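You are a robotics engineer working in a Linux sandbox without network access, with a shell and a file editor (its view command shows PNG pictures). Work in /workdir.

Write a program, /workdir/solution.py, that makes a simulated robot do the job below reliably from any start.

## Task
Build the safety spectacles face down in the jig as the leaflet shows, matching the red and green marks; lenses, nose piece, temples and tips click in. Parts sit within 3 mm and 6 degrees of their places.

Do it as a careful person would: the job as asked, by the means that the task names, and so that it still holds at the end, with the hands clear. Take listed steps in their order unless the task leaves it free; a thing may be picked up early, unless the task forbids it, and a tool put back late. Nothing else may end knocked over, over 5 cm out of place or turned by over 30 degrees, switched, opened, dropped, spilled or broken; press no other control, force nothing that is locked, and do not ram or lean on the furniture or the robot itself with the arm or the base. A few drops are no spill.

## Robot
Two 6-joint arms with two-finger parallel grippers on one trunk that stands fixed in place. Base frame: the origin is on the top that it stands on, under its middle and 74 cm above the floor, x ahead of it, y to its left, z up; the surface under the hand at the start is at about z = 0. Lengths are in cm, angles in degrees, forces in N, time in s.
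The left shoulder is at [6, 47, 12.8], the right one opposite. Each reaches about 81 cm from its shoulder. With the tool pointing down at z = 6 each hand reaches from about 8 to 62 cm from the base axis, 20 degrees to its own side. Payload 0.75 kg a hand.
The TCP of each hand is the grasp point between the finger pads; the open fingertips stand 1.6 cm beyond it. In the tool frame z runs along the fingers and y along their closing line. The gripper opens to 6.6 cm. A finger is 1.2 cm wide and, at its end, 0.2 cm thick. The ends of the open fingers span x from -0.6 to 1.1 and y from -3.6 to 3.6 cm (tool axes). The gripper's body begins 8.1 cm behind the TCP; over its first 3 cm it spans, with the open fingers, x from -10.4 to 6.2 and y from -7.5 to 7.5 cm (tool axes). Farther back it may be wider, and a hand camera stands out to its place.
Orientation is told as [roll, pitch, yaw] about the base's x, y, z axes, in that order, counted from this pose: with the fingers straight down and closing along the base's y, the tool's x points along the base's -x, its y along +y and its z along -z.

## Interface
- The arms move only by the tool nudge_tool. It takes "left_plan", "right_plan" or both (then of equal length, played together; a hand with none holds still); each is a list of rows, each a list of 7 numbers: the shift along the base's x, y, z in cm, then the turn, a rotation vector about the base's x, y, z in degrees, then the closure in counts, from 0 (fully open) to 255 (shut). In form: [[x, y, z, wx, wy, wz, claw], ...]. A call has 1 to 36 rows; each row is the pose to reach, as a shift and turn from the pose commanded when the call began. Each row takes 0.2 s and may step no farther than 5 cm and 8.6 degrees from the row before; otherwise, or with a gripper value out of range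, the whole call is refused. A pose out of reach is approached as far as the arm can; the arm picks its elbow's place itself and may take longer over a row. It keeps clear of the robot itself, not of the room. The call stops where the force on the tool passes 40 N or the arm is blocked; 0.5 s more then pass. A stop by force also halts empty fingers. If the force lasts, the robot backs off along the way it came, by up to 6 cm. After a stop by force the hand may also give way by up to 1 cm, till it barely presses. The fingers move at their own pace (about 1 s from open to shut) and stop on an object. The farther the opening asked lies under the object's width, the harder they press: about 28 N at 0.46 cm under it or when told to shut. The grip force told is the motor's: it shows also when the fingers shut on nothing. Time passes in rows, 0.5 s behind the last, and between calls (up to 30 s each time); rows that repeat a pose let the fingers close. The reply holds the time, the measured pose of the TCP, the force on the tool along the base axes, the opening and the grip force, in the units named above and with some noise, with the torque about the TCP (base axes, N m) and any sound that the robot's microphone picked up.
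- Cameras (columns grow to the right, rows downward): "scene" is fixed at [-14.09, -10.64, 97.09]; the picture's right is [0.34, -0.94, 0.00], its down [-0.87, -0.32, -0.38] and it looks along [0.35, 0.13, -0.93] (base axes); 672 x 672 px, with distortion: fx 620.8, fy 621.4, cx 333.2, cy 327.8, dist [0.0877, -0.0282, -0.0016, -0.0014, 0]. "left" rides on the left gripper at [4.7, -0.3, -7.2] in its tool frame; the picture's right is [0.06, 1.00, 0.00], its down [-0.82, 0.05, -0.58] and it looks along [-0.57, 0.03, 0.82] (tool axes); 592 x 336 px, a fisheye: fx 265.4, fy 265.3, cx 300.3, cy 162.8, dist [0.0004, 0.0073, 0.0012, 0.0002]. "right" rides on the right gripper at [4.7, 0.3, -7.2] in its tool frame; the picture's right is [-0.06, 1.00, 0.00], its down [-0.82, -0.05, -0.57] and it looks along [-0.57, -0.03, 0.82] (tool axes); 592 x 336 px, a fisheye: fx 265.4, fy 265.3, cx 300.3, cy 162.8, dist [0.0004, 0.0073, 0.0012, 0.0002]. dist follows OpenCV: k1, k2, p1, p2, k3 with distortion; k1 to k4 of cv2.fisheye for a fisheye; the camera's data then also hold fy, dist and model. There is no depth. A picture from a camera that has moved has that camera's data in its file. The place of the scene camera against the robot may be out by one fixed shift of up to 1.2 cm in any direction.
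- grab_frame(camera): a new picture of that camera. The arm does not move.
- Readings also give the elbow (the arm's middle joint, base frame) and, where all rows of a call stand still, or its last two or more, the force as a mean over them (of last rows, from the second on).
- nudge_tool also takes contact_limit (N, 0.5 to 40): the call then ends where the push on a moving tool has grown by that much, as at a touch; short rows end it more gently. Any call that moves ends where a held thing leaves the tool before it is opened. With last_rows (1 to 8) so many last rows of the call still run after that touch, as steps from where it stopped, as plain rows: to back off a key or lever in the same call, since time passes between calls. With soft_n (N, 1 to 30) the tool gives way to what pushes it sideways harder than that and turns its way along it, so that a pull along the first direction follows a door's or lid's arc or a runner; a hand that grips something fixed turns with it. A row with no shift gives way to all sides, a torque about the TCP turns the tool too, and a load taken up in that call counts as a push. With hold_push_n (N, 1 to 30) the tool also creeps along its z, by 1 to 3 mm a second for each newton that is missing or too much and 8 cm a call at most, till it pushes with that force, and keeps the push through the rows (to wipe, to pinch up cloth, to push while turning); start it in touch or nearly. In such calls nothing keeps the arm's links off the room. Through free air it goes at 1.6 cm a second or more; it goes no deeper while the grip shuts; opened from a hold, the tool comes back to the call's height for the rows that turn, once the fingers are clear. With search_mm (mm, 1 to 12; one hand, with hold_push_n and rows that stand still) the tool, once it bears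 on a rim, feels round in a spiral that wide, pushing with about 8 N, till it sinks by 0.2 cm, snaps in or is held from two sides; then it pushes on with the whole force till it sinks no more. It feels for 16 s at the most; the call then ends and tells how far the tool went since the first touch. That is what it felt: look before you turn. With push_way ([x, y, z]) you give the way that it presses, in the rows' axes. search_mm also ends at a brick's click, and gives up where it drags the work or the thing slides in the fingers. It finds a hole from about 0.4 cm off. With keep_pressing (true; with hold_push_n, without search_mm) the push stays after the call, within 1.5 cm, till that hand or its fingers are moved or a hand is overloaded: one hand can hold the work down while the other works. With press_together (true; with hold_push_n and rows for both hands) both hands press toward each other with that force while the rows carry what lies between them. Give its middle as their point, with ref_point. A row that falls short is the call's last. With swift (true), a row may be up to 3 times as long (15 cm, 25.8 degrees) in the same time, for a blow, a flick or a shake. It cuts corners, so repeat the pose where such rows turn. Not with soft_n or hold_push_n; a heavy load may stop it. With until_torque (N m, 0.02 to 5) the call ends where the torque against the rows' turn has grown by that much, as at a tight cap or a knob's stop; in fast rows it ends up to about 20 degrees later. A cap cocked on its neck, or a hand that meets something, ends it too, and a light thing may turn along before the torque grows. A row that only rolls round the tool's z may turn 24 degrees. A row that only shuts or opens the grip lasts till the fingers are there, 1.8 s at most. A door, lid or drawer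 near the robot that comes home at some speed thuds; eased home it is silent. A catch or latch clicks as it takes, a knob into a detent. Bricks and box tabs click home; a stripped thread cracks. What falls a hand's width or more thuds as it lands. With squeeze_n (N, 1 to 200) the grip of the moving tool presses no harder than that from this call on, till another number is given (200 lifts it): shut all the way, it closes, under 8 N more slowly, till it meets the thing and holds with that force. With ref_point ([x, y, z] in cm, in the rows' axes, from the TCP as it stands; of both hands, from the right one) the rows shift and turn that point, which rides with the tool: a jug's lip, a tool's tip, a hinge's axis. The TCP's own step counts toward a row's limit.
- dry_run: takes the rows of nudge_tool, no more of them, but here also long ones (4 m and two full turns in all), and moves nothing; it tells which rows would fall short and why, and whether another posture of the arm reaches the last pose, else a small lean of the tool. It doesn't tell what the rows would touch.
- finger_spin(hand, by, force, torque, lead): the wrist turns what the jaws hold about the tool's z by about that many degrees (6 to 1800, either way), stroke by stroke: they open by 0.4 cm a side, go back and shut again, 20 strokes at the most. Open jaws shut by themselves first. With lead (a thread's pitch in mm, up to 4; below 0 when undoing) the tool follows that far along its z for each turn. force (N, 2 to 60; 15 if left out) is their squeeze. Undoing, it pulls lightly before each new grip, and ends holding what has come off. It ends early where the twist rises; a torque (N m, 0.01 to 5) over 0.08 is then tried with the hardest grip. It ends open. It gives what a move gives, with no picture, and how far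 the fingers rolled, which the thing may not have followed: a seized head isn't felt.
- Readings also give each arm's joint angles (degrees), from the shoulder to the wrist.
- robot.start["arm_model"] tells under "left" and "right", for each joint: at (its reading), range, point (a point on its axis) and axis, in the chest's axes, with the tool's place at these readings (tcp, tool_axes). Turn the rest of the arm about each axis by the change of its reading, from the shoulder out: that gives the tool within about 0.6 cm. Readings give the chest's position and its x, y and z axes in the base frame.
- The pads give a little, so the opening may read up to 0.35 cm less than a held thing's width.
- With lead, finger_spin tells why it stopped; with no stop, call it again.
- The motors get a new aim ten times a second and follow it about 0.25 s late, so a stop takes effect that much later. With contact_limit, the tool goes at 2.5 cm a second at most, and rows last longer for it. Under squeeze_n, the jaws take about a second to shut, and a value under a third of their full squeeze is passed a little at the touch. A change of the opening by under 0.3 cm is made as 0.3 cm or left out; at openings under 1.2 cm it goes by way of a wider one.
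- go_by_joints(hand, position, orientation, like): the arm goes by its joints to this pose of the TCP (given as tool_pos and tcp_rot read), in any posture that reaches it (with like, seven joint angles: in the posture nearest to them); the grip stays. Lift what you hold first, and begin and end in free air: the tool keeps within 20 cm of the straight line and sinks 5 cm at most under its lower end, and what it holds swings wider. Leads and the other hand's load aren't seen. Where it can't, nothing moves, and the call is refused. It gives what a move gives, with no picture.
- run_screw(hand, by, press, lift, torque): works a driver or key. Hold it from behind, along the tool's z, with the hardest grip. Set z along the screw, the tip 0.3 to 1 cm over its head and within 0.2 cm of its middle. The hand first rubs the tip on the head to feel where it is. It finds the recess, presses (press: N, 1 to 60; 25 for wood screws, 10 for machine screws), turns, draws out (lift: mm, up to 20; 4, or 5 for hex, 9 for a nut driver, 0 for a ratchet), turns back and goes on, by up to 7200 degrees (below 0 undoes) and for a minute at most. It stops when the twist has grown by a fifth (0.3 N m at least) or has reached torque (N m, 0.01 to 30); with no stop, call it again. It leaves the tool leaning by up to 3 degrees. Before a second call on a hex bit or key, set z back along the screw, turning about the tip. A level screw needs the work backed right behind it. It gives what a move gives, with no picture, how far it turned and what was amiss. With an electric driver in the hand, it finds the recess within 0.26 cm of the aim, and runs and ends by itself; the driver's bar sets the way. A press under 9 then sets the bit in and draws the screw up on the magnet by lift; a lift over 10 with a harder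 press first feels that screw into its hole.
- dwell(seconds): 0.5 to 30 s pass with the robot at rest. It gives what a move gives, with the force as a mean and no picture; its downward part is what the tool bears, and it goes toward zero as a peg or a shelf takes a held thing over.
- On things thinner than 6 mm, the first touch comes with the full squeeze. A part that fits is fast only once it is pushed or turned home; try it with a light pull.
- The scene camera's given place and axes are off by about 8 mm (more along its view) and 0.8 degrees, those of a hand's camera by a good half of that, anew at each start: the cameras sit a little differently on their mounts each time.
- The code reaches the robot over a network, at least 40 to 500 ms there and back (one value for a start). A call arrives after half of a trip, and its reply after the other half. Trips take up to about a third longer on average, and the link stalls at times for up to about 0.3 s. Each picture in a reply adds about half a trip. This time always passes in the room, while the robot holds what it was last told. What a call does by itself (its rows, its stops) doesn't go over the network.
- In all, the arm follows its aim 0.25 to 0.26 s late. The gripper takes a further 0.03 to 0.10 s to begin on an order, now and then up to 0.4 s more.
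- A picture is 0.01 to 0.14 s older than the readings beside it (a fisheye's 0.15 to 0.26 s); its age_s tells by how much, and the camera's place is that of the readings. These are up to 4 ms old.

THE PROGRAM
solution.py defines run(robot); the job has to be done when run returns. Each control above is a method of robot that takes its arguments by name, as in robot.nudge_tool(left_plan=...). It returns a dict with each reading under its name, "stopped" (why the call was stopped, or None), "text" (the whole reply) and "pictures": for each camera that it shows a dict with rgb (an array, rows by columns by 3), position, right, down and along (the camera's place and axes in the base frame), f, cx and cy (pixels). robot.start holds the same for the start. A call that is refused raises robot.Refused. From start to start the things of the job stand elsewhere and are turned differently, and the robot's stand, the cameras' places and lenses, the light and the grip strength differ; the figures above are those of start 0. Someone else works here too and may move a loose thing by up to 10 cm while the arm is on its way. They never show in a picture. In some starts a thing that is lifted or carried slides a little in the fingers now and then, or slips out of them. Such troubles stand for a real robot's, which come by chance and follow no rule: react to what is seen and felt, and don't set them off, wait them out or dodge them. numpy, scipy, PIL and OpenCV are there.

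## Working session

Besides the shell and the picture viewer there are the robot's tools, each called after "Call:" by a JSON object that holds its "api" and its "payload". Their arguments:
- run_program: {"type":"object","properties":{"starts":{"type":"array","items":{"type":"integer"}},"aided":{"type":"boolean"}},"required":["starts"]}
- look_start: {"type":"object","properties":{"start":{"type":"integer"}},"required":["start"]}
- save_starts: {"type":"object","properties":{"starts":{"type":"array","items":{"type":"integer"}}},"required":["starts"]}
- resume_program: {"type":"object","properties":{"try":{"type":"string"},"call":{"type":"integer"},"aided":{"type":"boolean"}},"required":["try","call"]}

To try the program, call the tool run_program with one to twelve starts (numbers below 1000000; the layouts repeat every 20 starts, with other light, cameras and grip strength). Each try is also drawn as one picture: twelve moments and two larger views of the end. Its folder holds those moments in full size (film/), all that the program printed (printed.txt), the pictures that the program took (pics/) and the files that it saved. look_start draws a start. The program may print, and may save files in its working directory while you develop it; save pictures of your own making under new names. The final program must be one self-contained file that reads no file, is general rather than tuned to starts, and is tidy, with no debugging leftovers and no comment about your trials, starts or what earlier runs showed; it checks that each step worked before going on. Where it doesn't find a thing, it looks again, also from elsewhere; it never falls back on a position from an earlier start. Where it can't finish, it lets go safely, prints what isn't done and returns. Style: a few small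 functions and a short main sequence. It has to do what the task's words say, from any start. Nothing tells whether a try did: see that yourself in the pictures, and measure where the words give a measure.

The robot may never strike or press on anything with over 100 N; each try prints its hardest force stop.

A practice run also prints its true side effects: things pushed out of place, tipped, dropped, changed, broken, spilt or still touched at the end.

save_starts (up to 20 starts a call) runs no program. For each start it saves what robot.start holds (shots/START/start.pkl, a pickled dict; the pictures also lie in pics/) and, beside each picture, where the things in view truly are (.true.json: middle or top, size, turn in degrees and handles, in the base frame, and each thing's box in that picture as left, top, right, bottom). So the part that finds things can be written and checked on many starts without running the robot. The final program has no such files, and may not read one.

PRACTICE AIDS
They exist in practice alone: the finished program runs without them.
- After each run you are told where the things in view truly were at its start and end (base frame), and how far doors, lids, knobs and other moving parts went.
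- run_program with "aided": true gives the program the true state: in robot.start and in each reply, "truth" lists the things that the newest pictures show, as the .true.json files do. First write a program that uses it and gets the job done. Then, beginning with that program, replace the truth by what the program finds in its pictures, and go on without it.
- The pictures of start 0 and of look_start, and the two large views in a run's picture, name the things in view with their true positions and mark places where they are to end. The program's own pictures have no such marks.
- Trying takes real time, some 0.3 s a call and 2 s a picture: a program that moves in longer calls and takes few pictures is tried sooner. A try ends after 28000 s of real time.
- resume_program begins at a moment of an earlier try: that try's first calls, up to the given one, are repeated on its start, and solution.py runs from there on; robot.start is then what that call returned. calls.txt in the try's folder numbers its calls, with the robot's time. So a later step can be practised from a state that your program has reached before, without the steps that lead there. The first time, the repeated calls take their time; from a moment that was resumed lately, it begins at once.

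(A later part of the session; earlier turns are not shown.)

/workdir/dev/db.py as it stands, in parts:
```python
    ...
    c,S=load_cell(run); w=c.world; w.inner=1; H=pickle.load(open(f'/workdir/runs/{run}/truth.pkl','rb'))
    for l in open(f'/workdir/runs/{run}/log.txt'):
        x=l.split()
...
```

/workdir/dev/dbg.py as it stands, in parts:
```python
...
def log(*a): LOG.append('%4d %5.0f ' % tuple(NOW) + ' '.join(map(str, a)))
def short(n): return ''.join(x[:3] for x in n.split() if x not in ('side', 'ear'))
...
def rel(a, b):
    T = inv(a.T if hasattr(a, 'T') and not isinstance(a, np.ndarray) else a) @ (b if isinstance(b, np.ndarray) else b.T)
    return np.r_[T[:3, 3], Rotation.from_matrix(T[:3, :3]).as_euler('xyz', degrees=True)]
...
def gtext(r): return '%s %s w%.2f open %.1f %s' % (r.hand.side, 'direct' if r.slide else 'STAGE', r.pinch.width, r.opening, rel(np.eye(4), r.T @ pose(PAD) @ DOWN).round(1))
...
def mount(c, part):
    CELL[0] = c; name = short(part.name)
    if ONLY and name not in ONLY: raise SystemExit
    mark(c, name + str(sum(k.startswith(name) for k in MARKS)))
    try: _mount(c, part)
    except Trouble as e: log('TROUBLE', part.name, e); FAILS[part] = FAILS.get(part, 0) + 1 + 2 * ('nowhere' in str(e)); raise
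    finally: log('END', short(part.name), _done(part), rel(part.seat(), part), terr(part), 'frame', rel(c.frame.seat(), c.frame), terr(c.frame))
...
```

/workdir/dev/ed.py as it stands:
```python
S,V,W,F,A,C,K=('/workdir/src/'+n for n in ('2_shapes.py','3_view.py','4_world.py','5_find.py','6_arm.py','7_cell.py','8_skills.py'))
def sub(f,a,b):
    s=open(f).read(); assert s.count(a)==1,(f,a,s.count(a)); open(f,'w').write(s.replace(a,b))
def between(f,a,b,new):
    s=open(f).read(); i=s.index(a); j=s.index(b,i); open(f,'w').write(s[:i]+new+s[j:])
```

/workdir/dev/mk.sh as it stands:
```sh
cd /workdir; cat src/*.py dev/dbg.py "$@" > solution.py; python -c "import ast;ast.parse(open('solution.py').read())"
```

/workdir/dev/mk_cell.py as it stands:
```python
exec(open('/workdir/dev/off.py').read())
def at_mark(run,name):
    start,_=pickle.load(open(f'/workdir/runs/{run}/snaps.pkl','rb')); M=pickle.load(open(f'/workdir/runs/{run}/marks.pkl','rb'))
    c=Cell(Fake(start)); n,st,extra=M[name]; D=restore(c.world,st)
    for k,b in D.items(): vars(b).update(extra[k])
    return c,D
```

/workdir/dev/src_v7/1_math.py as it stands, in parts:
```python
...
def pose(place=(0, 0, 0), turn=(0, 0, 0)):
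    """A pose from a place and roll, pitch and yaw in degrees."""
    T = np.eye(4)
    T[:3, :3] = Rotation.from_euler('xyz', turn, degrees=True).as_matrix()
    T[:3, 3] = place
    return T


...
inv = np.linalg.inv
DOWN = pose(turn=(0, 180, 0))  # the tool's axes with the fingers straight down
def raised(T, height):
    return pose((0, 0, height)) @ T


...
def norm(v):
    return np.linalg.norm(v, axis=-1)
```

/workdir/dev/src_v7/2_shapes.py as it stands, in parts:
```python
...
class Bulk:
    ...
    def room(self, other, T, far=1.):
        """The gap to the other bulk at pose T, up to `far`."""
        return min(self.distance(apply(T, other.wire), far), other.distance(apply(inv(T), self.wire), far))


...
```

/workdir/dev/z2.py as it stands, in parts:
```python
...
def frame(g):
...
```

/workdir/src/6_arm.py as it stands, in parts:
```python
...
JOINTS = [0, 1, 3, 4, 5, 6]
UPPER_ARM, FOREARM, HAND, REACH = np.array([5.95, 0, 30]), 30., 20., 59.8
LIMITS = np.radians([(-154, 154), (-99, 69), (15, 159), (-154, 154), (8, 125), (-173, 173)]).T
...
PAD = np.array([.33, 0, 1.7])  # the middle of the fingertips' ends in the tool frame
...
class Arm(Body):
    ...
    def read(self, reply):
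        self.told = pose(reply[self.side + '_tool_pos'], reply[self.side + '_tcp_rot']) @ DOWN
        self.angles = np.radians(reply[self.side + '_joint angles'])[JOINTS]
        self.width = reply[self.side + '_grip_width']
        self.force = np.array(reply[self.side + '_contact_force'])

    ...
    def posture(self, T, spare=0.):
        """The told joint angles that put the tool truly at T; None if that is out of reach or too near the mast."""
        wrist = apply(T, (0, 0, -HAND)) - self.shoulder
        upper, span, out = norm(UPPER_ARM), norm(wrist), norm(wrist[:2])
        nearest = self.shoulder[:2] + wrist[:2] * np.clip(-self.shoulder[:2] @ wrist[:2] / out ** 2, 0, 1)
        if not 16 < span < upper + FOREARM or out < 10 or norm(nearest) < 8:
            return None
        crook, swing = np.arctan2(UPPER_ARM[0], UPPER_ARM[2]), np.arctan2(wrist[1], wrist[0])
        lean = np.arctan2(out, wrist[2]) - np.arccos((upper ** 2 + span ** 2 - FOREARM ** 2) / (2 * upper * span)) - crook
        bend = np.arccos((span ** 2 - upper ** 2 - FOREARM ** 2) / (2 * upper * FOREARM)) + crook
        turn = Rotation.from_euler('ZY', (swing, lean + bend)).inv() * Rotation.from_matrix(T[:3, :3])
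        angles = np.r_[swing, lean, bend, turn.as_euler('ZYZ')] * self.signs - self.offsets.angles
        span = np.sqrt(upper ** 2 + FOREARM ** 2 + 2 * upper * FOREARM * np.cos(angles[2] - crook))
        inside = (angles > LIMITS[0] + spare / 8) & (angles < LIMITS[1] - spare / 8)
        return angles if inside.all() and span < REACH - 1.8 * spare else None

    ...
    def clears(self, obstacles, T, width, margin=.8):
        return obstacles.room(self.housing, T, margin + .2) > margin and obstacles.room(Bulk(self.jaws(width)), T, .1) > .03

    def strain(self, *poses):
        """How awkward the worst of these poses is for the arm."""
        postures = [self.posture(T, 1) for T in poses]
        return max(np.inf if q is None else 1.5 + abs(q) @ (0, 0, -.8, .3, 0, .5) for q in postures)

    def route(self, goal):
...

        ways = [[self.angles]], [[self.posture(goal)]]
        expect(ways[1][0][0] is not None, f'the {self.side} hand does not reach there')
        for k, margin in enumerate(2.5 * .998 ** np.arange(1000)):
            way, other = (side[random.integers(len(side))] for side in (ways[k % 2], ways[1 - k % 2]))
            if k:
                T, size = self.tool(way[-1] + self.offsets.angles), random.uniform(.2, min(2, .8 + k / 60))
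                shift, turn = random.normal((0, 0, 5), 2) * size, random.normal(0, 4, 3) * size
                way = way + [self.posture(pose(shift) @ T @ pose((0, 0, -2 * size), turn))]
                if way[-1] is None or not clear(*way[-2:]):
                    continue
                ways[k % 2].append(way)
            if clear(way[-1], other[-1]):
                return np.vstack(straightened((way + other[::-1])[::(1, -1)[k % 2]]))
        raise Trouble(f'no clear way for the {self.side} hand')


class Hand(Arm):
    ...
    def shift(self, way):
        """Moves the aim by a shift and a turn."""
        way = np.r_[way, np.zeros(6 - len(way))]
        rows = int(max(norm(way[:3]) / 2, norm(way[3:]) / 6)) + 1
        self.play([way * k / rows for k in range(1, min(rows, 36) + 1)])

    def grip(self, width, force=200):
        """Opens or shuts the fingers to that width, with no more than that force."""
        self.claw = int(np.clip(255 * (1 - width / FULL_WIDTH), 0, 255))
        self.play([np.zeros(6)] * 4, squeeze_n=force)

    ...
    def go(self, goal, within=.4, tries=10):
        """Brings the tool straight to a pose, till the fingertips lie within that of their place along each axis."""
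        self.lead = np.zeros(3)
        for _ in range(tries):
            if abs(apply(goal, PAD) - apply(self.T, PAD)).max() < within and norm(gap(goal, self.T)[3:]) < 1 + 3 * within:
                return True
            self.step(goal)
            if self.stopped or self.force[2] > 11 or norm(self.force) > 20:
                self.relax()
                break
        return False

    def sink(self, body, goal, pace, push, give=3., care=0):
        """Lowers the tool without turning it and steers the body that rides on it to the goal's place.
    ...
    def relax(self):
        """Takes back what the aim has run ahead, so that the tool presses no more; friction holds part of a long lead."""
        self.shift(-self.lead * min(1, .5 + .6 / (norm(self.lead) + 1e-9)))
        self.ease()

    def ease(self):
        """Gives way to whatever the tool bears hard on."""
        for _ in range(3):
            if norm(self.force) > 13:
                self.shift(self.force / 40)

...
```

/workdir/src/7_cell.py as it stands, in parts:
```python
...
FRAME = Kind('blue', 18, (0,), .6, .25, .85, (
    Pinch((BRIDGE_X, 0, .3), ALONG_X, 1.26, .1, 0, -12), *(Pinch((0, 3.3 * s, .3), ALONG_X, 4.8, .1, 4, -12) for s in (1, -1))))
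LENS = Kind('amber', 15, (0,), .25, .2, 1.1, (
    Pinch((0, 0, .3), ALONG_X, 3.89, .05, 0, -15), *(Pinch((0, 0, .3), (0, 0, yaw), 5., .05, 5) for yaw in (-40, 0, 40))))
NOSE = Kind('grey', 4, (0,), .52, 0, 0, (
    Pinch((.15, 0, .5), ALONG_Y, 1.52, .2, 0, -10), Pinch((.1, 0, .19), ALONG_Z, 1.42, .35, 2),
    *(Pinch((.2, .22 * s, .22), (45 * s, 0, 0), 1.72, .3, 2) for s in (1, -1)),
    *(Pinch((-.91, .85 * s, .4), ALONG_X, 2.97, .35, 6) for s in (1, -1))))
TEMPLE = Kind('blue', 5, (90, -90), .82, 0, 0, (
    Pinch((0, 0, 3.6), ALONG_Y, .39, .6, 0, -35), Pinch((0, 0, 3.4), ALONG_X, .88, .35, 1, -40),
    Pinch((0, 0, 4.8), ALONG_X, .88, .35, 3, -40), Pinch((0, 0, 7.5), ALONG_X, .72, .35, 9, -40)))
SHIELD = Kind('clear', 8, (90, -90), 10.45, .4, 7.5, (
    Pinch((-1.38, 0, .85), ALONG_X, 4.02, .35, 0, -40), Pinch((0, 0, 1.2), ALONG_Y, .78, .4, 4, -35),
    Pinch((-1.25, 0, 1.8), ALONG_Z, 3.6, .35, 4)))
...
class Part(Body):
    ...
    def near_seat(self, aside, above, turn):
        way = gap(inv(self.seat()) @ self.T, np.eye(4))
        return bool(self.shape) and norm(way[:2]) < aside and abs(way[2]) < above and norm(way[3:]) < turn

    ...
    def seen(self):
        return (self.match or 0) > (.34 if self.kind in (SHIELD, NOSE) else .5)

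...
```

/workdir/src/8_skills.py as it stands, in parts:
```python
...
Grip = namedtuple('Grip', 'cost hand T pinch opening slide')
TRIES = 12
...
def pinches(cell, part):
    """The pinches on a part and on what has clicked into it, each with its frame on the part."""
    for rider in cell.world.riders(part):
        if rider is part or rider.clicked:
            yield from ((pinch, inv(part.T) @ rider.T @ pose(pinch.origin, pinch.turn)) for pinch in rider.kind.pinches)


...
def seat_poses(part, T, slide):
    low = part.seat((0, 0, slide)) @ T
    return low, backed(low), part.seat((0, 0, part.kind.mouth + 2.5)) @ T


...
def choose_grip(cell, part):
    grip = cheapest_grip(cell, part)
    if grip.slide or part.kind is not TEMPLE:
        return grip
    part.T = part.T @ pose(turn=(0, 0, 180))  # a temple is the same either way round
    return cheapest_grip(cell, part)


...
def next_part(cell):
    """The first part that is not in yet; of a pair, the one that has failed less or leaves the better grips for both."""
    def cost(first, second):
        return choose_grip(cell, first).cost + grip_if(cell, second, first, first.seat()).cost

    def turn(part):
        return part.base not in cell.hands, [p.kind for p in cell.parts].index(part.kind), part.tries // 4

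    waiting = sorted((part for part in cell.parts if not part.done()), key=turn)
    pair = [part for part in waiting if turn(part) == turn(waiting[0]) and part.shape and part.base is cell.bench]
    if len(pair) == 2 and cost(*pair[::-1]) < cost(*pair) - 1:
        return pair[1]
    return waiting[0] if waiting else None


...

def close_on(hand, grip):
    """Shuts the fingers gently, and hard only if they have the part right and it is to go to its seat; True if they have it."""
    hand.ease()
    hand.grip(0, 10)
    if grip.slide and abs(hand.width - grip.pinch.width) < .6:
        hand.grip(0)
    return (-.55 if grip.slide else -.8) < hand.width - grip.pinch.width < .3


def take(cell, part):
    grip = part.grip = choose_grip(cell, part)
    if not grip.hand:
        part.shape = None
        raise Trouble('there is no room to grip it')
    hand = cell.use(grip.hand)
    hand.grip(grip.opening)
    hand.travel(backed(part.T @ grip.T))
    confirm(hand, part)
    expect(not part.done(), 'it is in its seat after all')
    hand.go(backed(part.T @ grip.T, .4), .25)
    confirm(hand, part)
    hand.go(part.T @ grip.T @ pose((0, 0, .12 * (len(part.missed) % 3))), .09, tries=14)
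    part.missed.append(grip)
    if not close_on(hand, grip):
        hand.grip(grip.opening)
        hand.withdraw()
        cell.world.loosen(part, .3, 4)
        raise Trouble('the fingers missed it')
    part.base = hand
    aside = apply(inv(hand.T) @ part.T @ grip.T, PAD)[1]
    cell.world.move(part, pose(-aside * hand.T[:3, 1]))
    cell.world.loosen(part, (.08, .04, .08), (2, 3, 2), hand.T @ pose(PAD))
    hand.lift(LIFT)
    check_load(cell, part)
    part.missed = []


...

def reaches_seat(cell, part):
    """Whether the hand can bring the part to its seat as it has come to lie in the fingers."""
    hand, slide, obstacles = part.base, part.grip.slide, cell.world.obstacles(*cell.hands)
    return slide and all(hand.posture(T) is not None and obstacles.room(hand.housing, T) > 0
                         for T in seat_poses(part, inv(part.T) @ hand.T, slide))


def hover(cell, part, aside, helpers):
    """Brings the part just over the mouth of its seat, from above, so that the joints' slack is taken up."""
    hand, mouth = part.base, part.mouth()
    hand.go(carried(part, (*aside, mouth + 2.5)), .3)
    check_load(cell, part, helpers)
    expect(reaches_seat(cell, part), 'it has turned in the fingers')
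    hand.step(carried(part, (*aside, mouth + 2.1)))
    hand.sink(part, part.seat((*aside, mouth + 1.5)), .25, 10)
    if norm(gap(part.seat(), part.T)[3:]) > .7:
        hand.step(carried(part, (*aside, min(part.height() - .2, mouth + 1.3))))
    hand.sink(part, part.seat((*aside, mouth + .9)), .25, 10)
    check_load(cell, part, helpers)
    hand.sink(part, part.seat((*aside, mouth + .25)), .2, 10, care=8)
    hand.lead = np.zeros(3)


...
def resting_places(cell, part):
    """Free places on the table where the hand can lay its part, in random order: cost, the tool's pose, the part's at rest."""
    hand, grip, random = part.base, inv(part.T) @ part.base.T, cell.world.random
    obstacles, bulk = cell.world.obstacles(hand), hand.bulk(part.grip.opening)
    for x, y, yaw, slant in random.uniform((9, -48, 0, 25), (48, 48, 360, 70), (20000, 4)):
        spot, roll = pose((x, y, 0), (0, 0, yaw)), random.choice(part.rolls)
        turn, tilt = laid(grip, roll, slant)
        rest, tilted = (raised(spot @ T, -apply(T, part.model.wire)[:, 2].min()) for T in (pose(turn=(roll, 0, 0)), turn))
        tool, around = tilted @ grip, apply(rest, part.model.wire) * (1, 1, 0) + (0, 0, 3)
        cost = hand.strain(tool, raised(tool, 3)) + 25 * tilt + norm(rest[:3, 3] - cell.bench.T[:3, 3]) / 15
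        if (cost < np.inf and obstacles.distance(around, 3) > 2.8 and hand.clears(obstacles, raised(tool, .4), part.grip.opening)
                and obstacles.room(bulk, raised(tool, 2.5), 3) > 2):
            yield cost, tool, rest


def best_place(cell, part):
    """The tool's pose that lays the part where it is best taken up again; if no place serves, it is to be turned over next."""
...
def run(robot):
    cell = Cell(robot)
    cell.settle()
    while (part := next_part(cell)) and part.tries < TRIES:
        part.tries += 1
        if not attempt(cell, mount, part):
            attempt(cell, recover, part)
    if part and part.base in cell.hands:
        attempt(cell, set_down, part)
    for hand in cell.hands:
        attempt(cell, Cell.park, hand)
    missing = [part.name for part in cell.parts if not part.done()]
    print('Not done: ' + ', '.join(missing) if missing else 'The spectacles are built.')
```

```bash
cd /workdir; cat > /tmp/e.py <<'E'
exec(open('/workdir/dev/ed.py').read())
sub(A,"30., 20., 59.8","30., 20., 60.3")
sub(A,"span < REACH - 1.8 * spare else","span < REACH - 2.3 * spare else")
sub(A,"1.5 + abs(q) @ (0, 0, -.8, .3, 0, .5) for q","1.5 + abs(q) @ (0, 0, -.8, .3, 0, .5) + 8 * max(0, 1 - q[2]) for q")
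sub(A,"self.posture(pose(shift) @ T @ pose((0, 0, -2 * size), turn))","self.posture(pose(shift) @ T @ pose((0, 0, -2 * size), turn), .2)")
sub(A,"""                self.relax()
                break
        return False""","""                self.ease()
                break
        return False""")
sub(A,"""            if norm(self.force) > 13:
                self.shift(self.force / 40)""","""            if norm(self.force) > 11:
                self.shift(self.force / 30)""")
sub(C,"(.34 if self.kind in (SHIELD, NOSE) else .5)","(.5 if self.kind in (FRAME, LENS) else .3)")
sub(K,"part.tries // 4\n","part.tries // 4, bool(part.shape)\n")
sub(K,'''"""The first part that is not in yet; of a pair, the one that has failed less or leaves the better grips for both."""''',
 '''"""The first part that is not in yet; of a pair, the one that has failed less, is lost, or leaves better grips for both."""''')
between(K,"def close_on(","def take(",'''def close_on(hand, grip):
    """Shuts the fingers; True if they have the part. A wide part may shoot out, so it is squeezed hard only once it is held right."""
    hand.ease()
    wide = grip.pinch.width > 1.1
    hand.grip(0, 10 if wide else 200)
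    if wide and grip.slide and abs(hand.width - grip.pinch.width) < .6:
        hand.grip(0)
    return (-.55 if grip.slide else -.8) < hand.width - grip.pinch.width < .3


''')
sub(K,"""    hand.go(part.T @ grip.T @ pose((0, 0, .12 * (len(part.missed) % 3))), .09, tries=14)
""","""    hand.go(pick := part.T @ grip.T, .09, tries=14)
    if part.missed and hand.force[2] < 5 and not hand.clears(cell.world.obstacles(part, hand), raised(pick, -.2), grip.opening):
        hand.sink(hand, raised(pick, -.6), .12, 4, give=1)  # down to what it lies on
""")
between(K,"def reaches_seat(","def hover(",'''def reaches_seat(cell, part):
    """Whether the frame is still in the jig, and the hand can bring the part to its seat as it lies in the fingers."""
    hand, slide, obstacles = part.base, part.grip.slide, cell.world.obstacles(*cell.hands)
    return slide and (part is cell.frame or cell.frame.near_seat(.6, .6, 8)) and all(
        hand.posture(T) is not None and obstacles.room(hand.housing, T) > 0 for T in seat_poses(part, inv(part.T) @ hand.T, slide))


''')
sub(K,"'it has turned in the fingers'","'it cannot be brought to its seat like this'")
sub(K,"part.tries < TRIES:","part.tries + 2 * part.jams < TRIES:")
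E
python /tmp/e.py; cat dev/off.py | head -20; cat > /tmp/p.py <<'E'
exec(open('/workdir/dev/mk_cell.py').read())
c,D=at_mark('036_start96','redtem11'); p=D['red temple']; h=p.base
print(rel(p,h.T@pose(PAD)@DOWN), h.width, p.rolls)
p.grip=Grip(0,h,inv(p.T)@h.T,TEMPLE.pinches[0],1.8,.25)
print(len(list(islice(resting_places(c,p),20))))
E
export OMP_NUM_THREADS=1 OPENBLAS_NUM_THREADS=1; time python /tmp/p.py; grep -E 'take redtem' runs/036_start96/log.txt | cut -c1-260
```

```text
import glob,sys,pickle,os
sys.path.insert(0,'/workdir/dev')
for f in sorted(glob.glob('/workdir/src/*.py')): exec(compile(open(f).read(),f,'exec'))
exec(open('/workdir/dev/dbg.py').read())
from sheet import sheet
class Fake:
    def __init__(s,start): s.start=start
def overlay(w,view,camera,s=2,bodies=None):
    im=cv2.resize(np.ascontiguousarray(np.asarray(view.pic['rgb'])[...,::-1]),None,fx=s,fy=s,interpolation=cv2.INTER_CUBIC)
    for b in bodies or w.bodies:
        g=b.solids() and w.sight(view,camera,b)
        if not g: continue
        miss,clear=view.locate(g[1],g[2],g[3],2)
        for p,m,c in zip(g[1],miss,clear): cv2.circle(im,tuple(np.round(((p+.5)*s-.5)*16).astype(int).tolist()),13,(255,0,255) if c>0 and abs(m)<1 else (0,255,255),-1,cv2.LINE_AA,4)
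    return im
def snaps(run):
    start,S=pickle.load(open(f'/workdir/runs/{run}/snaps.pkl','rb'))
    for s in S: s[0]['rgb']=cv2.imdecode(s[0]['rgb'],1)
    return start,S
def shot(k): return pickle.load(open(f'/workdir/shots/{k}/start.pkl','rb'))
[ -0.03  -0.36  -0.31  -0.59 -57.25 -92.02] 0.74 (90, -90)
20
 950  1306   take redtem [  4.44 -25.02   0.83  -1.8    0.34   0.43] (err [ 5.76 -2.92  0.57] tilt 0 yaw -90.0 z 9.9) inhand [-0.2  -0.03  0.07 -0.35  1.72  0.2 ] grip left direct w0.88 open 2.3 [ -0.   -0.2   3.1   0.  -40.  -90. ]
real	0m8.216s
user	0m7.309s
sys	0m0.561s
```

```bash
cd /workdir; cat > /tmp/e.py <<'E'
exec(open('/workdir/dev/ed.py').read())
sub(K,"    for x, y, yaw, slant in random.uniform((9, -48, 0, 25), (48, 48, 360, 70), (20000, 4)):\n",
"""    drops = np.linspace(-3, 3, 20000).clip(0)  # if the fingers find no room, it is let go from a little higher
    for drop, (x, y, yaw, slant) in zip(drops, random.uniform((9, -48, 0, 25), (48, 48, 360, 70), (len(drops), 4))):
""")
sub(K,"tool, around = tilted @ grip, apply","tool, around = raised(tilted @ grip, drop), apply")
sub(K,"+ 25 * tilt + norm(","+ 25 * (tilt + drop) + norm(")
sub('/workdir/dev/dbg.py',"    if ONLY and name not in ONLY: raise SystemExit\n","    if ONLY and name not in ONLY or NOW[0] > 2000: raise SystemExit\n")
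E
python /tmp/e.py; cp -r src dev/src_v8; export OMP_NUM_THREADS=1 OPENBLAS_NUM_THREADS=1; cat > /tmp/p.py <<'E'
exec(open('/workdir/dev/mk_cell.py').read())
for run,marks in (('036_start87',('fra0','gretem0','redtem0','greshi0','redshi0','redtip0')),('036_start86',('fra0','gretem0','redtem0','redshi0','redtip0','gretip0')),('036_start92',('redtem0','greshi0','gretip0'))):
    for m in marks:
        c,D=at_mark(run,m); p=[q for q in c.parts if short(q.name)==m[:-1]][0]
        g=choose_grip(c,p); old=[l for l in open(f'/workdir/runs/{run}/log.txt') if 'take '+m[:-1] in l][0]
        print(run[-2:],m,'%.1f'%g.cost,gtext(g),' | was',old[old.index('grip')+5:].strip())
c,D=at_mark('036_start96','redtem11'); p=D['red temple']; h=p.base
p.grip=Grip(0,h,inv(p.T)@h.T,TEMPLE.pinches[0],1.8,.25); print(best_place(c,p)[:3,3])
E
time python /tmp/p.py; sh dev/mk.sh
```

```text
87 fra0 0.2 left direct w1.26 open 2.7 [  1.   -0.    0.2   0.  -10.  -90. ]  | was left direct w1.26 open 2.7 [  1.   -0.    0.2   0.  -10.  -90. ]
87 gretem0 1.3 right direct w0.39 open 1.8 [  0.3  -0.    3.1   0.  -35.    0. ]  | was right direct w0.39 open 1.8 [  0.3  -0.    3.1   0.  -35.    0. ]
87 redtem0 4.2 right direct w0.88 open 2.3 [ -0.    0.2   3.1   0.  -35.   90. ]  | was right direct w0.88 open 2.3 [ -0.    0.2   3.1   0.  -35.   90. ]
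87 greshi0 4.2 right direct w4.02 open 5.4 [ -1.4   0.2   0.6   0.  -40.   90. ]  | was right direct w4.02 open 5.4 [ -1.4   0.2   0.6   0.  -40.   90. ]
87 redshi0 5.9 right direct w4.02 open 5.4 [ -1.4   0.2   0.6  -0.  -45.   90. ]  | was right direct w4.02 open 5.4 [ -1.4   0.2   0.6  -0.  -45.   90. ]
87 redtip0 3.9 right direct w1.01 open 1.7 [  0.    0.2   1.1  -0.  -50.   90. ]  | was right direct w1.01 open 1.7 [  0.    0.2   1.1  -0.  -50.   90. ]
86 fra0 0.1 left direct w1.26 open 2.7 [  1.   -0.    0.2   0.  -10.  -90. ]  | was left direct w1.26 open 2.7 [  1.   -0.    0.2   0.  -10.  -90. ]
86 gretem0 0.6 right direct w0.39 open 1.8 [  0.3   0.    3.1   0.  -35.   -0. ]  | was right direct w0.39 open 1.8 [  0.3   0.    3.1   0.  -35.   -0. ]
86 redtem0 1.3 right direct w0.88 open 2.3 [  0.    0.2   3.1   0.  -40.   90. ]  | was right direct w0.88 open 2.3 [  0.    0.2   3.1   0.  -40.   90. ]
86 redshi0 5.3 right direct w4.02 open 5.4 [ -1.4   0.1   0.5   0.  -20.   90. ]  | was right direct w4.02 open 5.4 [ -1.4   0.1   0.5   0.  -20.   90. ]
86 redtip0 3.0 right direct w1.01 open 1.7 [ -0.    0.2   1.1   0.  -50.   90. ]  | was right direct w1.01 open 1.7 [  0.    0.2   1.1   0.  -50.   90. ]
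86 gretip0 7.2 right direct w0.61 open 2.0 [ -0.3   0.    0.8   0.  -40.  180. ]  | was right direct w0.61 open 2.0 [ -0.3   0.    0.8   0.  -40.  180. ]
92 redtem0 2.0 right direct w0.88 open 2.3 [  0.    0.2   3.1   0.  -35.   90. ]  | was right direct w0.88 open 2.3 [  0.    0.2   3.1   0.  -35.   90. ]
92 greshi0 4.3 right direct w4.02 open 5.4 [ -1.4   0.2   0.5   0.  -30.   90. ]  | was right direct w4.02 open 5.4 [ -1.4   0.2   0.5   0.  -30.   90. ]
92 gretip0 7.4 right direct w0.61 open 2.0 [  0.3  -0.    0.8   0.  -30.   -0. ]  | was right direct w0.61 open 2.0 [  0.2   0.    0.8   0.  -30.   -0. ]
[14.   23.3   1.09]
real	0m25.261s
user	0m24.206s
sys	0m0.508s
```

Call:
{"api": "run_program", "payload": {"starts": [87,96,95,100,101,104,106,107,112,115,116,119], "aided": true}}

```text
start 87: the program ran to its end; ended at 1491 s after 986 calls; force stops 0; side effects: none; picture: runs/037_start87/film.png
truly, at the start (base frame, cm): frame front middle [27.5, 32.0, 3.0], turned -90.0 degrees; side shield middle [27.1, -10.5, 3.2], turned -90.0 degrees; side shield middle [27.1, -15.5, 3.2], turned -90.0 degrees; red-dot lens middle [37.0, 37.0, 2.8], turned -90.0 degrees; red-band temple middle [36.0, -10.5, 6.2], turned -90.0 degrees; ear tip middle [34.9, -20.5, 4.0], turned -90.0 degrees; green-dot lens middle [36.3, 28.3, 2.7], turned -94.0 degrees; green-band temple middle [36.0, -15.5, 6.2], turned -90.0 degrees; ear tip middle [34.9, -25.5, 4.0], turned -90.0 degrees; nose piece middle [36.7, 1.9, 1.0], turned -170.0 degrees; leaflet middle [54.8, -3.0, 13.3], turned -75.0 degrees; steel test ball middle [49.0, 34.0, 1.2], turned -90.0 degrees
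truly, at the end (base frame, cm): frame front middle [31.0, 7.0, 3.6], turned -90.0 degrees; side shield middle [30.6, 14.1, 5.9], turned -88.0 degrees; side shield middle [30.7, -0.2, 5.9], turned -89.0 degrees; red-dot lens middle [31.0, 10.7, 3.5], turned -90.0 degrees; red-band temple middle [32.0, 14.2, 8.9], turned -89.0 degrees; ear tip middle [31.2, -0.2, 15.4], turned -89.0 degrees; green-dot lens middle [31.1, 3.2, 3.5], turned -90.0 degrees; green-band temple middle [32.1, -0.2, 8.9], turned -89.0 degrees; ear tip middle [31.1, 14.2, 15.4], turned -90.0 degrees; nose piece middle [31.1, 7.0, 4.0], turned -89.0 degrees; steel test ball middle [49.0, 34.0, 1.2], turned -90.0 degrees
The spectacles are built.

start 96: the program ran to its end; ended at 1290 s after 890 calls; force stops 0; side effects: none; picture: runs/037_start96/film.png
truly, at the start (base frame, cm): frame front middle [22.5, 32.0, 3.0], turned -90.0 degrees; side shield middle [22.1, -10.5, 3.2], turned -90.0 degrees; side shield middle [22.1, -15.5, 3.2], turned -90.0 degrees; red-dot lens middle [31.6, 36.4, 2.8], turned -88.0 degrees; red-band temple middle [31.0, -10.5, 6.2], turned -90.0 degrees; ear tip middle [29.9, -20.5, 4.0], turned -90.0 degrees; green-dot lens middle [31.7, 30.0, 2.3], turned -90.0 degrees; green-band temple middle [31.0, -15.5, 6.2], turned -90.0 degrees; ear tip middle [29.9, -25.5, 4.0], turned -90.0 degrees; nose piece middle [37.2, -1.2, 0.8], turned 80.0 degrees; steel test ball middle [44.0, 34.0, 1.2], turned -90.0 degrees; leaflet middle [52.6, -3.1, 13.3], turned -90.0 degrees
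truly, at the end (base frame, cm): frame front middle [26.0, 6.9, 3.6], turned -89.0 degrees; side shield middle [25.5, 14.1, 5.9], turned -89.0 degrees; side shield middle [25.7, -0.2, 5.9], turned -89.0 degrees; red-dot lens middle [25.9, 10.7, 3.5], turned -89.0 degrees; red-band temple middle [26.9, 14.1, 8.9], turned -89.0 degrees; ear tip middle [26.2, -0.2, 15.4], turned -89.0 degrees; green-dot lens middle [26.0, 3.2, 3.5], turned -89.0 degrees; green-band temple middle [27.1, -0.3, 8.9], turned -89.0 degrees; ear tip middle [26.0, 14.1, 15.4], turned -89.0 degrees; nose piece middle [26.0, 6.9, 4.0], turned -88.0 degrees; steel test ball middle [44.0, 34.0, 1.2], turned -90.0 degrees
The spectacles are built.

start 95: the program ran to its end; ended at 1581 s after 771 calls; force stops 0; side effects: none; picture: runs/037_start95/film.png
truly, at the start (base frame, cm): frame front middle [27.5, 32.0, 3.0], turned -90.0 degrees; side shield middle [27.1, -10.5, 3.2], turned -90.0 degrees; side shield middle [27.1, -15.5, 3.2], turned -90.0 degrees; red-dot lens middle [36.2, 35.8, 2.7], turned -91.0 degrees; red-band temple middle [36.0, -10.5, 6.2], turned -90.0 degrees; ear tip middle [34.9, -20.5, 4.0], turned -90.0 degrees; green-dot lens middle [36.6, 28.4, 2.7], turned -89.0 degrees; green-band temple middle [36.0, -15.5, 6.2], turned -90.0 degrees; ear tip middle [34.9, -25.5, 4.0], turned -90.0 degrees; nose piece middle [15.7, 7.7, 0.8], turned -101.0 degrees; leaflet middle [57.6, 4.1, 13.3], turned -100.0 degrees; steel test ball middle [49.0, 34.0, 1.2], turned -90.0 degrees
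truly, at the end (base frame, cm): frame front middle [31.1, 6.9, 3.6], turned -90.0 degrees; side shield middle [45.5, -7.3, 1.5], turned 168.0 degrees; side shield middle [30.6, -0.2, 5.9], turned -91.0 degrees; red-dot lens middle [31.1, 10.7, 3.5], turned -90.0 degrees; red-band temple middle [32.1, 14.1, 8.9], turned -88.0 degrees; ear tip middle [34.9, -20.5, 4.0], turned -90.0 degrees; green-dot lens middle [31.0, 3.2, 3.5], turned -90.0 degrees; green-band temple middle [32.0, -0.3, 8.9], turned -90.0 degrees; ear tip middle [34.9, -25.5, 4.0], turned -90.0 degrees; nose piece middle [31.1, 6.9, 4.0], turned -90.0 degrees; steel test ball middle [49.0, 34.0, 1.2], turned -90.0 degrees
red side shield: it is not where it was
red side shield: it slipped out of the fingers
red side shield: there is no room to grip it
red side shield: there is no room to grip it
red side shield: there is no room to grip it
red side shield: there is no room to grip it
red side shield: there is no room to grip it
red side shield: there is no room to grip it
red side shield: there is no room to grip it
red side shield: there is no room to grip it
red side shield: there is no room to grip it
red side shield: there is no room to grip it
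Not done: red side shield, red side ear tip, green side ear tip

start 100: the program ran to its end; ended at 1338 s after 888 calls; force stops 0; side effects: none; picture: runs/037_start100/film.png
truly, at the start (base frame, cm): frame front middle [22.5, 27.0, 3.0], turned -90.0 degrees; side shield middle [22.1, -15.5, 3.2], turned -90.0 degrees; side shield middle [22.1, -20.5, 3.2], turned -90.0 degrees; red-dot lens middle [32.0, 32.0, 2.8], turned -90.0 degrees; red-band temple middle [31.0, -15.5, 6.2], turned -90.0 degrees; ear tip middle [29.9, -25.5, 4.0], turned -90.0 degrees; green-dot lens middle [32.2, 22.0, 2.8], turned -92.0 degrees; green-band temple middle [31.0, -20.5, 6.2], turned -90.0 degrees; ear tip middle [29.9, -30.5, 4.0], turned -90.0 degrees; nose piece middle [30.6, -38.3, 0.8], turned 94.0 degrees; leaflet middle [51.0, -10.6, 13.3], turned -93.0 degrees; steel test ball middle [44.0, 29.0, 1.2], turned -90.0 degrees
truly, at the end (base frame, cm): frame front middle [26.0, 1.9, 3.6], turned -89.0 degrees; side shield middle [25.5, 9.1, 5.9], turned -89.0 degrees; side shield middle [25.7, -5.2, 5.9], turned -92.0 degrees; red-dot lens middle [26.0, 5.7, 3.5], turned -89.0 degrees; red-band temple middle [26.9, 9.1, 8.9], turned -89.0 degrees; ear tip middle [26.2, -5.3, 15.4], turned -89.0 degrees; green-dot lens middle [26.0, -1.8, 3.5], turned -90.0 degrees; green-band temple middle [27.1, -5.3, 8.9], turned -88.0 degrees; ear tip middle [26.1, 9.1, 15.4], turned -89.0 degrees; nose piece middle [26.0, 2.0, 4.0], turned -91.0 degrees; steel test ball middle [44.0, 29.0, 1.2], turned -90.0 degrees; leaflet middle [51.0, -10.6, 13.3], turned -93.0 degrees
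The spectacles are built.

start 101: the program ran to its end; ended at 1650 s after 884 calls; force stops 0; side effects: none; picture: runs/037_start101/film.png
truly, at the start (base frame, cm): frame front middle [27.5, 32.0, 3.0], turned -90.0 degrees; side shield middle [27.1, -10.5, 3.2], turned -90.0 degrees; side shield middle [27.1, -15.5, 3.2], turned -90.0 degrees; red-dot lens middle [36.9, 36.9, 2.8], turned -90.0 degrees; red-band temple middle [36.0, -10.5, 6.2], turned -90.0 degrees; ear tip middle [34.9, -20.5, 4.0], turned -90.0 degrees; green-dot lens middle [36.8, 29.4, 2.4], turned -101.0 degrees; green-band temple middle [36.0, -15.5, 6.2], turned -90.0 degrees; ear tip middle [34.9, -25.5, 4.0], turned -90.0 degrees; nose piece middle [24.8, -0.4, 1.1], turned 101.0 degrees; leaflet middle [57.1, 9.1, 13.3], turned -78.0 degrees; steel test ball middle [49.0, 34.0, 1.2], turned -90.0 degrees
truly, at the end (base frame, cm): frame front middle [31.0, 6.9, 3.6], turned -90.0 degrees; side shield middle [30.5, 14.1, 5.9], turned -89.0 degrees; side shield middle [30.6, -0.3, 5.9], turned -88.0 degrees; red-dot lens middle [31.0, 10.7, 3.5], turned -90.0 degrees; red-band temple middle [31.9, 14.1, 8.9], turned -86.0 degrees; ear tip middle [31.1, -0.2, 15.4], turned -90.0 degrees; green-dot lens middle [31.0, 3.2, 3.5], turned -91.0 degrees; green-band temple middle [32.0, -0.3, 8.9], turned -88.0 degrees; ear tip middle [31.1, 14.1, 15.4], turned -88.0 degrees; nose piece middle [31.0, 6.9, 4.0], turned -88.0 degrees; steel test ball middle [49.0, 34.0, 1.2], turned -90.0 degrees
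The spectacles are built.

start 104: the program ran to its end; ended at 1608 s after 899 calls; force stops 0; side effects: none; picture: runs/037_start104/film.png
truly, at the start (base frame, cm): frame front middle [22.5, 37.0, 3.0], turned -90.0 degrees; side shield middle [22.1, -5.5, 3.2], turned -90.0 degrees; side shield middle [22.1, -10.5, 3.2], turned -90.0 degrees; red-dot lens middle [32.0, 42.0, 2.8], turned -90.0 degrees; red-band temple middle [31.0, -5.5, 6.2], turned -90.0 degrees; ear tip middle [29.9, -15.5, 4.0], turned -90.0 degrees; green-dot lens middle [31.5, 35.2, 2.3], turned -81.0 degrees; green-band temple middle [31.0, -10.5, 6.2], turned -90.0 degrees; ear tip middle [29.9, -20.5, 4.0], turned -90.0 degrees; nose piece middle [31.3, -27.3, 0.8], turned 49.0 degrees; leaflet middle [52.1, -1.7, 13.3], turned -109.0 degrees; steel test ball middle [44.0, 39.0, 1.2], turned -90.0 degrees
truly, at the end (base frame, cm): frame front middle [26.0, 11.9, 3.6], turned -90.0 degrees; side shield middle [25.6, 19.1, 5.9], turned -89.0 degrees; side shield middle [25.6, 4.8, 5.9], turned -89.0 degrees; red-dot lens middle [26.0, 15.7, 3.5], turned -90.0 degrees; red-band temple middle [27.0, 19.1, 8.9], turned -89.0 degrees; ear tip middle [26.1, 4.8, 15.4], turned -89.0 degrees; green-dot lens middle [26.0, 8.2, 3.5], turned -90.0 degrees; green-band temple middle [27.0, 4.7, 8.9], turned -89.0 degrees; ear tip middle [26.1, 19.2, 15.4], turned -91.0 degrees; nose piece middle [26.0, 11.9, 4.0], turned -90.0 degrees; steel test ball middle [44.0, 39.0, 1.2], turned -90.0 degrees
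The spectacles are built.

start 106: the program ran to its end; ended at 1738 s after 886 calls; force stops 0; side effects: none; picture: runs/037_start106/film.png
truly, at the start (base frame, cm): frame front middle [17.5, 17.0, 3.0], turned -90.0 degrees; side shield middle [17.1, -25.5, 3.2], turned -90.0 degrees; side shield middle [17.1, -30.5, 3.2], turned -90.0 degrees; red-dot lens middle [26.6, 22.4, 2.8], turned -88.0 degrees; red-band temple middle [26.0, -25.5, 6.2], turned -90.0 degrees; ear tip middle [24.9, -35.5, 4.0], turned -90.0 degrees; green-dot lens middle [26.9, 13.4, 2.7], turned -93.0 degrees; green-band temple middle [26.0, -30.5, 6.2], turned -90.0 degrees; ear tip middle [24.9, -40.5, 4.0], turned -90.0 degrees; nose piece middle [14.0, -19.9, 1.1], turned 115.0 degrees; leaflet middle [48.0, -11.7, 13.3], turned -94.0 degrees; steel test ball middle [39.0, 19.0, 1.2], turned -90.0 degrees
truly, at the end (base frame, cm): frame front middle [20.9, -8.1, 3.6], turned -90.0 degrees; side shield middle [20.5, -0.9, 5.9], turned -87.0 degrees; side shield middle [20.6, -15.3, 5.9], turned -90.0 degrees; red-dot lens middle [20.9, -4.3, 3.5], turned -90.0 degrees; red-band temple middle [21.9, -0.9, 8.9], turned -90.0 degrees; ear tip middle [21.1, -15.3, 15.4], turned -89.0 degrees; green-dot lens middle [20.9, -11.8, 3.5], turned -91.0 degrees; green-band temple middle [22.0, -15.3, 8.9], turned -90.0 degrees; ear tip middle [21.1, -0.8, 15.4], turned -92.0 degrees; nose piece middle [21.0, -8.0, 4.0], turned -91.0 degrees; steel test ball middle [39.0, 19.0, 1.2], turned -90.0 degrees; leaflet middle [48.0, -11.7, 13.3], turned -94.0 degrees
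red side ear tip: no clear way for the right hand
red side ear tip: no clear way for the right hand
red side ear tip: no clear way for the right hand
red side ear tip: no clear way for the right hand
red side ear tip: the fingers missed it
The spectacles are built.

start 107: the program ran to its end; ended at 1716 s after 1009 calls; force stops 0; side effects: none; picture: runs/037_start107/film.png
truly, at the start (base frame, cm): frame front middle [27.5, 32.0, 3.0], turned -90.0 degrees; side shield middle [27.1, -10.5, 3.2], turned -90.0 degrees; side shield middle [27.1, -15.5, 3.2], turned -90.0 degrees; red-dot lens middle [37.0, 37.0, 2.8], turned -90.0 degrees; red-band temple middle [36.0, -10.5, 6.2], turned -90.0 degrees; ear tip middle [34.9, -20.5, 4.0], turned -90.0 degrees; green-dot lens middle [36.3, 28.3, 2.7], turned -94.0 degrees; green-band temple middle [36.0, -15.5, 6.2], turned -90.0 degrees; ear tip middle [34.9, -25.5, 4.0], turned -90.0 degrees; nose piece middle [36.7, 1.9, 1.0], turned -170.0 degrees; leaflet middle [54.8, -3.0, 13.3], turned -75.0 degrees; steel test ball middle [49.0, 34.0, 1.2], turned -90.0 degrees
truly, at the end (base frame, cm): frame front middle [31.0, 6.9, 3.6], turned -89.0 degrees; side shield middle [30.5, 14.2, 5.9], turned -91.0 degrees; side shield middle [30.6, -0.3, 5.9], turned -89.0 degrees; red-dot lens middle [30.9, 10.7, 3.5], turned -89.0 degrees; red-band temple middle [31.9, 14.1, 8.9], turned -91.0 degrees; ear tip middle [31.2, -0.3, 15.4], turned -88.0 degrees; green-dot lens middle [31.0, 3.2, 3.5], turned -89.0 degrees; green-band temple middle [32.0, -0.3, 8.9], turned -89.0 degrees; ear tip middle [31.0, 14.1, 15.4], turned -90.0 degrees; nose piece middle [31.0, 6.9, 4.0], turned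 -90.0 degrees; steel test ball middle [49.0, 34.0, 1.2], turned -90.0 degrees
green lens: it slipped out of the fingers
green lens: it slipped out of the fingers
green lens: the fingers missed it
The spectacles are built.

start 112: the program ran to its end; ended at 1531 s after 941 calls; force stops 0; side effects: none; picture: runs/037_start112/film.png
truly, at the start (base frame, cm): frame front middle [17.5, 27.0, 3.0], turned -90.0 degrees; side shield middle [17.1, -15.5, 3.2], turned -90.0 degrees; side shield middle [17.1, -20.5, 3.2], turned -90.0 degrees; red-dot lens middle [27.0, 32.0, 2.8], turned -90.0 degrees; red-band temple middle [26.0, -15.5, 6.2], turned -90.0 degrees; ear tip middle [24.9, -25.5, 4.0], turned -90.0 degrees; green-dot lens middle [26.5, 22.5, 2.8], turned -88.0 degrees; green-band temple middle [26.0, -20.5, 6.2], turned -90.0 degrees; ear tip middle [24.9, -30.5, 4.0], turned -90.0 degrees; nose piece middle [8.6, 4.8, 0.8], turned -158.0 degrees; leaflet middle [46.2, -6.9, 13.3], turned -106.0 degrees; steel test ball middle [39.0, 29.0, 1.2], turned -90.0 degrees
truly, at the end (base frame, cm): frame front middle [21.0, 2.0, 3.6], turned -89.0 degrees; side shield middle [20.5, 9.2, 5.9], turned -90.0 degrees; side shield middle [20.6, -5.2, 5.9], turned -90.0 degrees; red-dot lens middle [20.9, 5.7, 3.5], turned -90.0 degrees; red-band temple middle [21.9, 9.2, 8.9], turned -90.0 degrees; ear tip middle [21.2, -5.2, 15.5], turned -91.0 degrees; green-dot lens middle [21.0, -1.8, 3.5], turned -89.0 degrees; green-band temple middle [22.0, -5.2, 8.9], turned -90.0 degrees; ear tip middle [21.1, 9.2, 15.4], turned -91.0 degrees; nose piece middle [21.0, 2.0, 4.0], turned -89.0 degrees
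red side shield: it is not where it was
The spectacles are built.

start 115: the program ran to its end; ended at 1376 s after 848 calls; force stops 0; side effects: none; picture: runs/037_start115/film.png
truly, at the start (base frame, cm): frame front middle [27.5, 32.0, 3.0], turned -90.0 degrees; side shield middle [27.1, -10.5, 3.2], turned -90.0 degrees; side shield middle [27.1, -15.5, 3.2], turned -90.0 degrees; red-dot lens middle [36.2, 35.8, 2.7], turned -91.0 degrees; red-band temple middle [36.0, -10.5, 6.2], turned -90.0 degrees; ear tip middle [34.9, -20.5, 4.0], turned -90.0 degrees; green-dot lens middle [36.6, 28.4, 2.7], turned -89.0 degrees; green-band temple middle [36.0, -15.5, 6.2], turned -90.0 degrees; ear tip middle [34.9, -25.5, 4.0], turned -90.0 degrees; nose piece middle [15.7, 7.7, 0.8], turned -101.0 degrees; leaflet middle [57.6, 4.1, 13.3], turned -100.0 degrees; steel test ball middle [49.0, 34.0, 1.2], turned -90.0 degrees
truly, at the end (base frame, cm): frame front middle [31.0, 6.9, 3.6], turned -89.0 degrees; side shield middle [30.5, 14.1, 5.9], turned -90.0 degrees; side shield middle [30.7, -0.3, 5.9], turned -88.0 degrees; red-dot lens middle [30.9, 10.7, 3.5], turned -89.0 degrees; red-band temple middle [31.9, 14.1, 8.9], turned -89.0 degrees; ear tip middle [31.2, -0.3, 15.4], turned -88.0 degrees; green-dot lens middle [31.0, 3.2, 3.5], turned -90.0 degrees; green-band temple middle [32.1, -0.2, 8.9], turned -88.0 degrees; ear tip middle [31.0, 14.1, 15.5], turned -88.0 degrees; nose piece middle [31.0, 6.9, 4.0], turned -89.0 degrees; steel test ball middle [49.0, 34.0, 1.2], turned -90.0 degrees
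The spectacles are built.

start 116: the program ran to its end; ended at 1603 s after 1199 calls; force stops 1, the hardest at 42 N; side effects: none; picture: runs/037_start116/film.png
truly, at the start (base frame, cm): frame front middle [22.5, 32.0, 3.0], turned -90.0 degrees; side shield middle [22.1, -10.5, 3.2], turned -90.0 degrees; side shield middle [22.1, -15.5, 3.2], turned -90.0 degrees; red-dot lens middle [31.6, 36.4, 2.8], turned -88.0 degrees; red-band temple middle [31.0, -10.5, 6.2], turned -90.0 degrees; ear tip middle [29.9, -20.5, 4.0], turned -90.0 degrees; green-dot lens middle [31.7, 30.0, 2.3], turned -90.0 degrees; green-band temple middle [31.0, -15.5, 6.2], turned -90.0 degrees; ear tip middle [29.9, -25.5, 4.0], turned -90.0 degrees; nose piece middle [37.2, -1.2, 0.8], turned 80.0 degrees; leaflet middle [52.6, -3.1, 13.3], turned -90.0 degrees; steel test ball middle [44.0, 34.0, 1.2], turned -90.0 degrees
truly, at the end (base frame, cm): frame front middle [26.0, 6.9, 3.6], turned -89.0 degrees; side shield middle [25.5, 14.2, 5.9], turned -93.0 degrees; side shield middle [25.7, -0.3, 5.9], turned -88.0 degrees; red-dot lens middle [25.9, 10.7, 3.5], turned -90.0 degrees; red-band temple middle [26.9, 14.1, 8.9], turned -91.0 degrees; ear tip middle [26.2, -0.3, 15.4], turned -88.0 degrees; green-dot lens middle [26.0, 3.2, 3.5], turned -89.0 degrees; green-band temple middle [27.1, -0.3, 8.9], turned -88.0 degrees; ear tip middle [26.0, 14.2, 15.4], turned -91.0 degrees; nose piece middle [26.0, 6.9, 4.0], turned -89.0 degrees; steel test ball middle [44.0, 34.0, 1.2], turned -90.0 degrees
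The spectacles are built.

start 119: the program ran to its end; ended at 1430 s after 857 calls; force stops 0; side effects: none; picture: runs/037_start119/film.png
truly, at the start (base frame, cm): frame front middle [27.5, 22.0, 3.0], turned -90.0 degrees; side shield middle [27.1, -20.5, 3.2], turned -90.0 degrees; side shield middle [27.1, -25.5, 3.2], turned -90.0 degrees; red-dot lens middle [37.0, 27.0, 2.8], turned -90.0 degrees; red-band temple middle [36.0, -20.5, 6.2], turned -90.0 degrees; ear tip middle [34.9, -30.5, 4.0], turned -90.0 degrees; green-dot lens middle [36.7, 17.9, 2.8], turned -86.0 degrees; green-band temple middle [36.0, -25.5, 6.2], turned -90.0 degrees; ear tip middle [34.9, -35.5, 4.0], turned -90.0 degrees; nose piece middle [15.1, -9.1, 0.8], turned -17.0 degrees; leaflet middle [57.0, -3.6, 13.3], turned -98.0 degrees; steel test ball middle [49.0, 24.0, 1.2], turned -90.0 degrees
truly, at the end (base frame, cm): frame front middle [31.0, -3.1, 3.6], turned -89.0 degrees; side shield middle [30.5, 4.0, 5.9], turned -87.0 degrees; side shield middle [30.7, -10.2, 5.9], turned -93.0 degrees; red-dot lens middle [31.0, 0.7, 3.5], turned -89.0 degrees; red-band temple middle [31.9, 4.1, 8.9], turned -87.0 degrees; ear tip middle [31.2, -10.2, 15.4], turned -92.0 degrees; green-dot lens middle [31.0, -6.8, 3.5], turned -89.0 degrees; green-band temple middle [32.1, -10.3, 8.9], turned -88.0 degrees; ear tip middle [31.1, 4.1, 15.4], turned -87.0 degrees; nose piece middle [31.1, -3.1, 4.0], turned -89.0 degrees; steel test ball middle [49.0, 24.0, 1.2], turned -90.0 degrees
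The spectacles are built.
```

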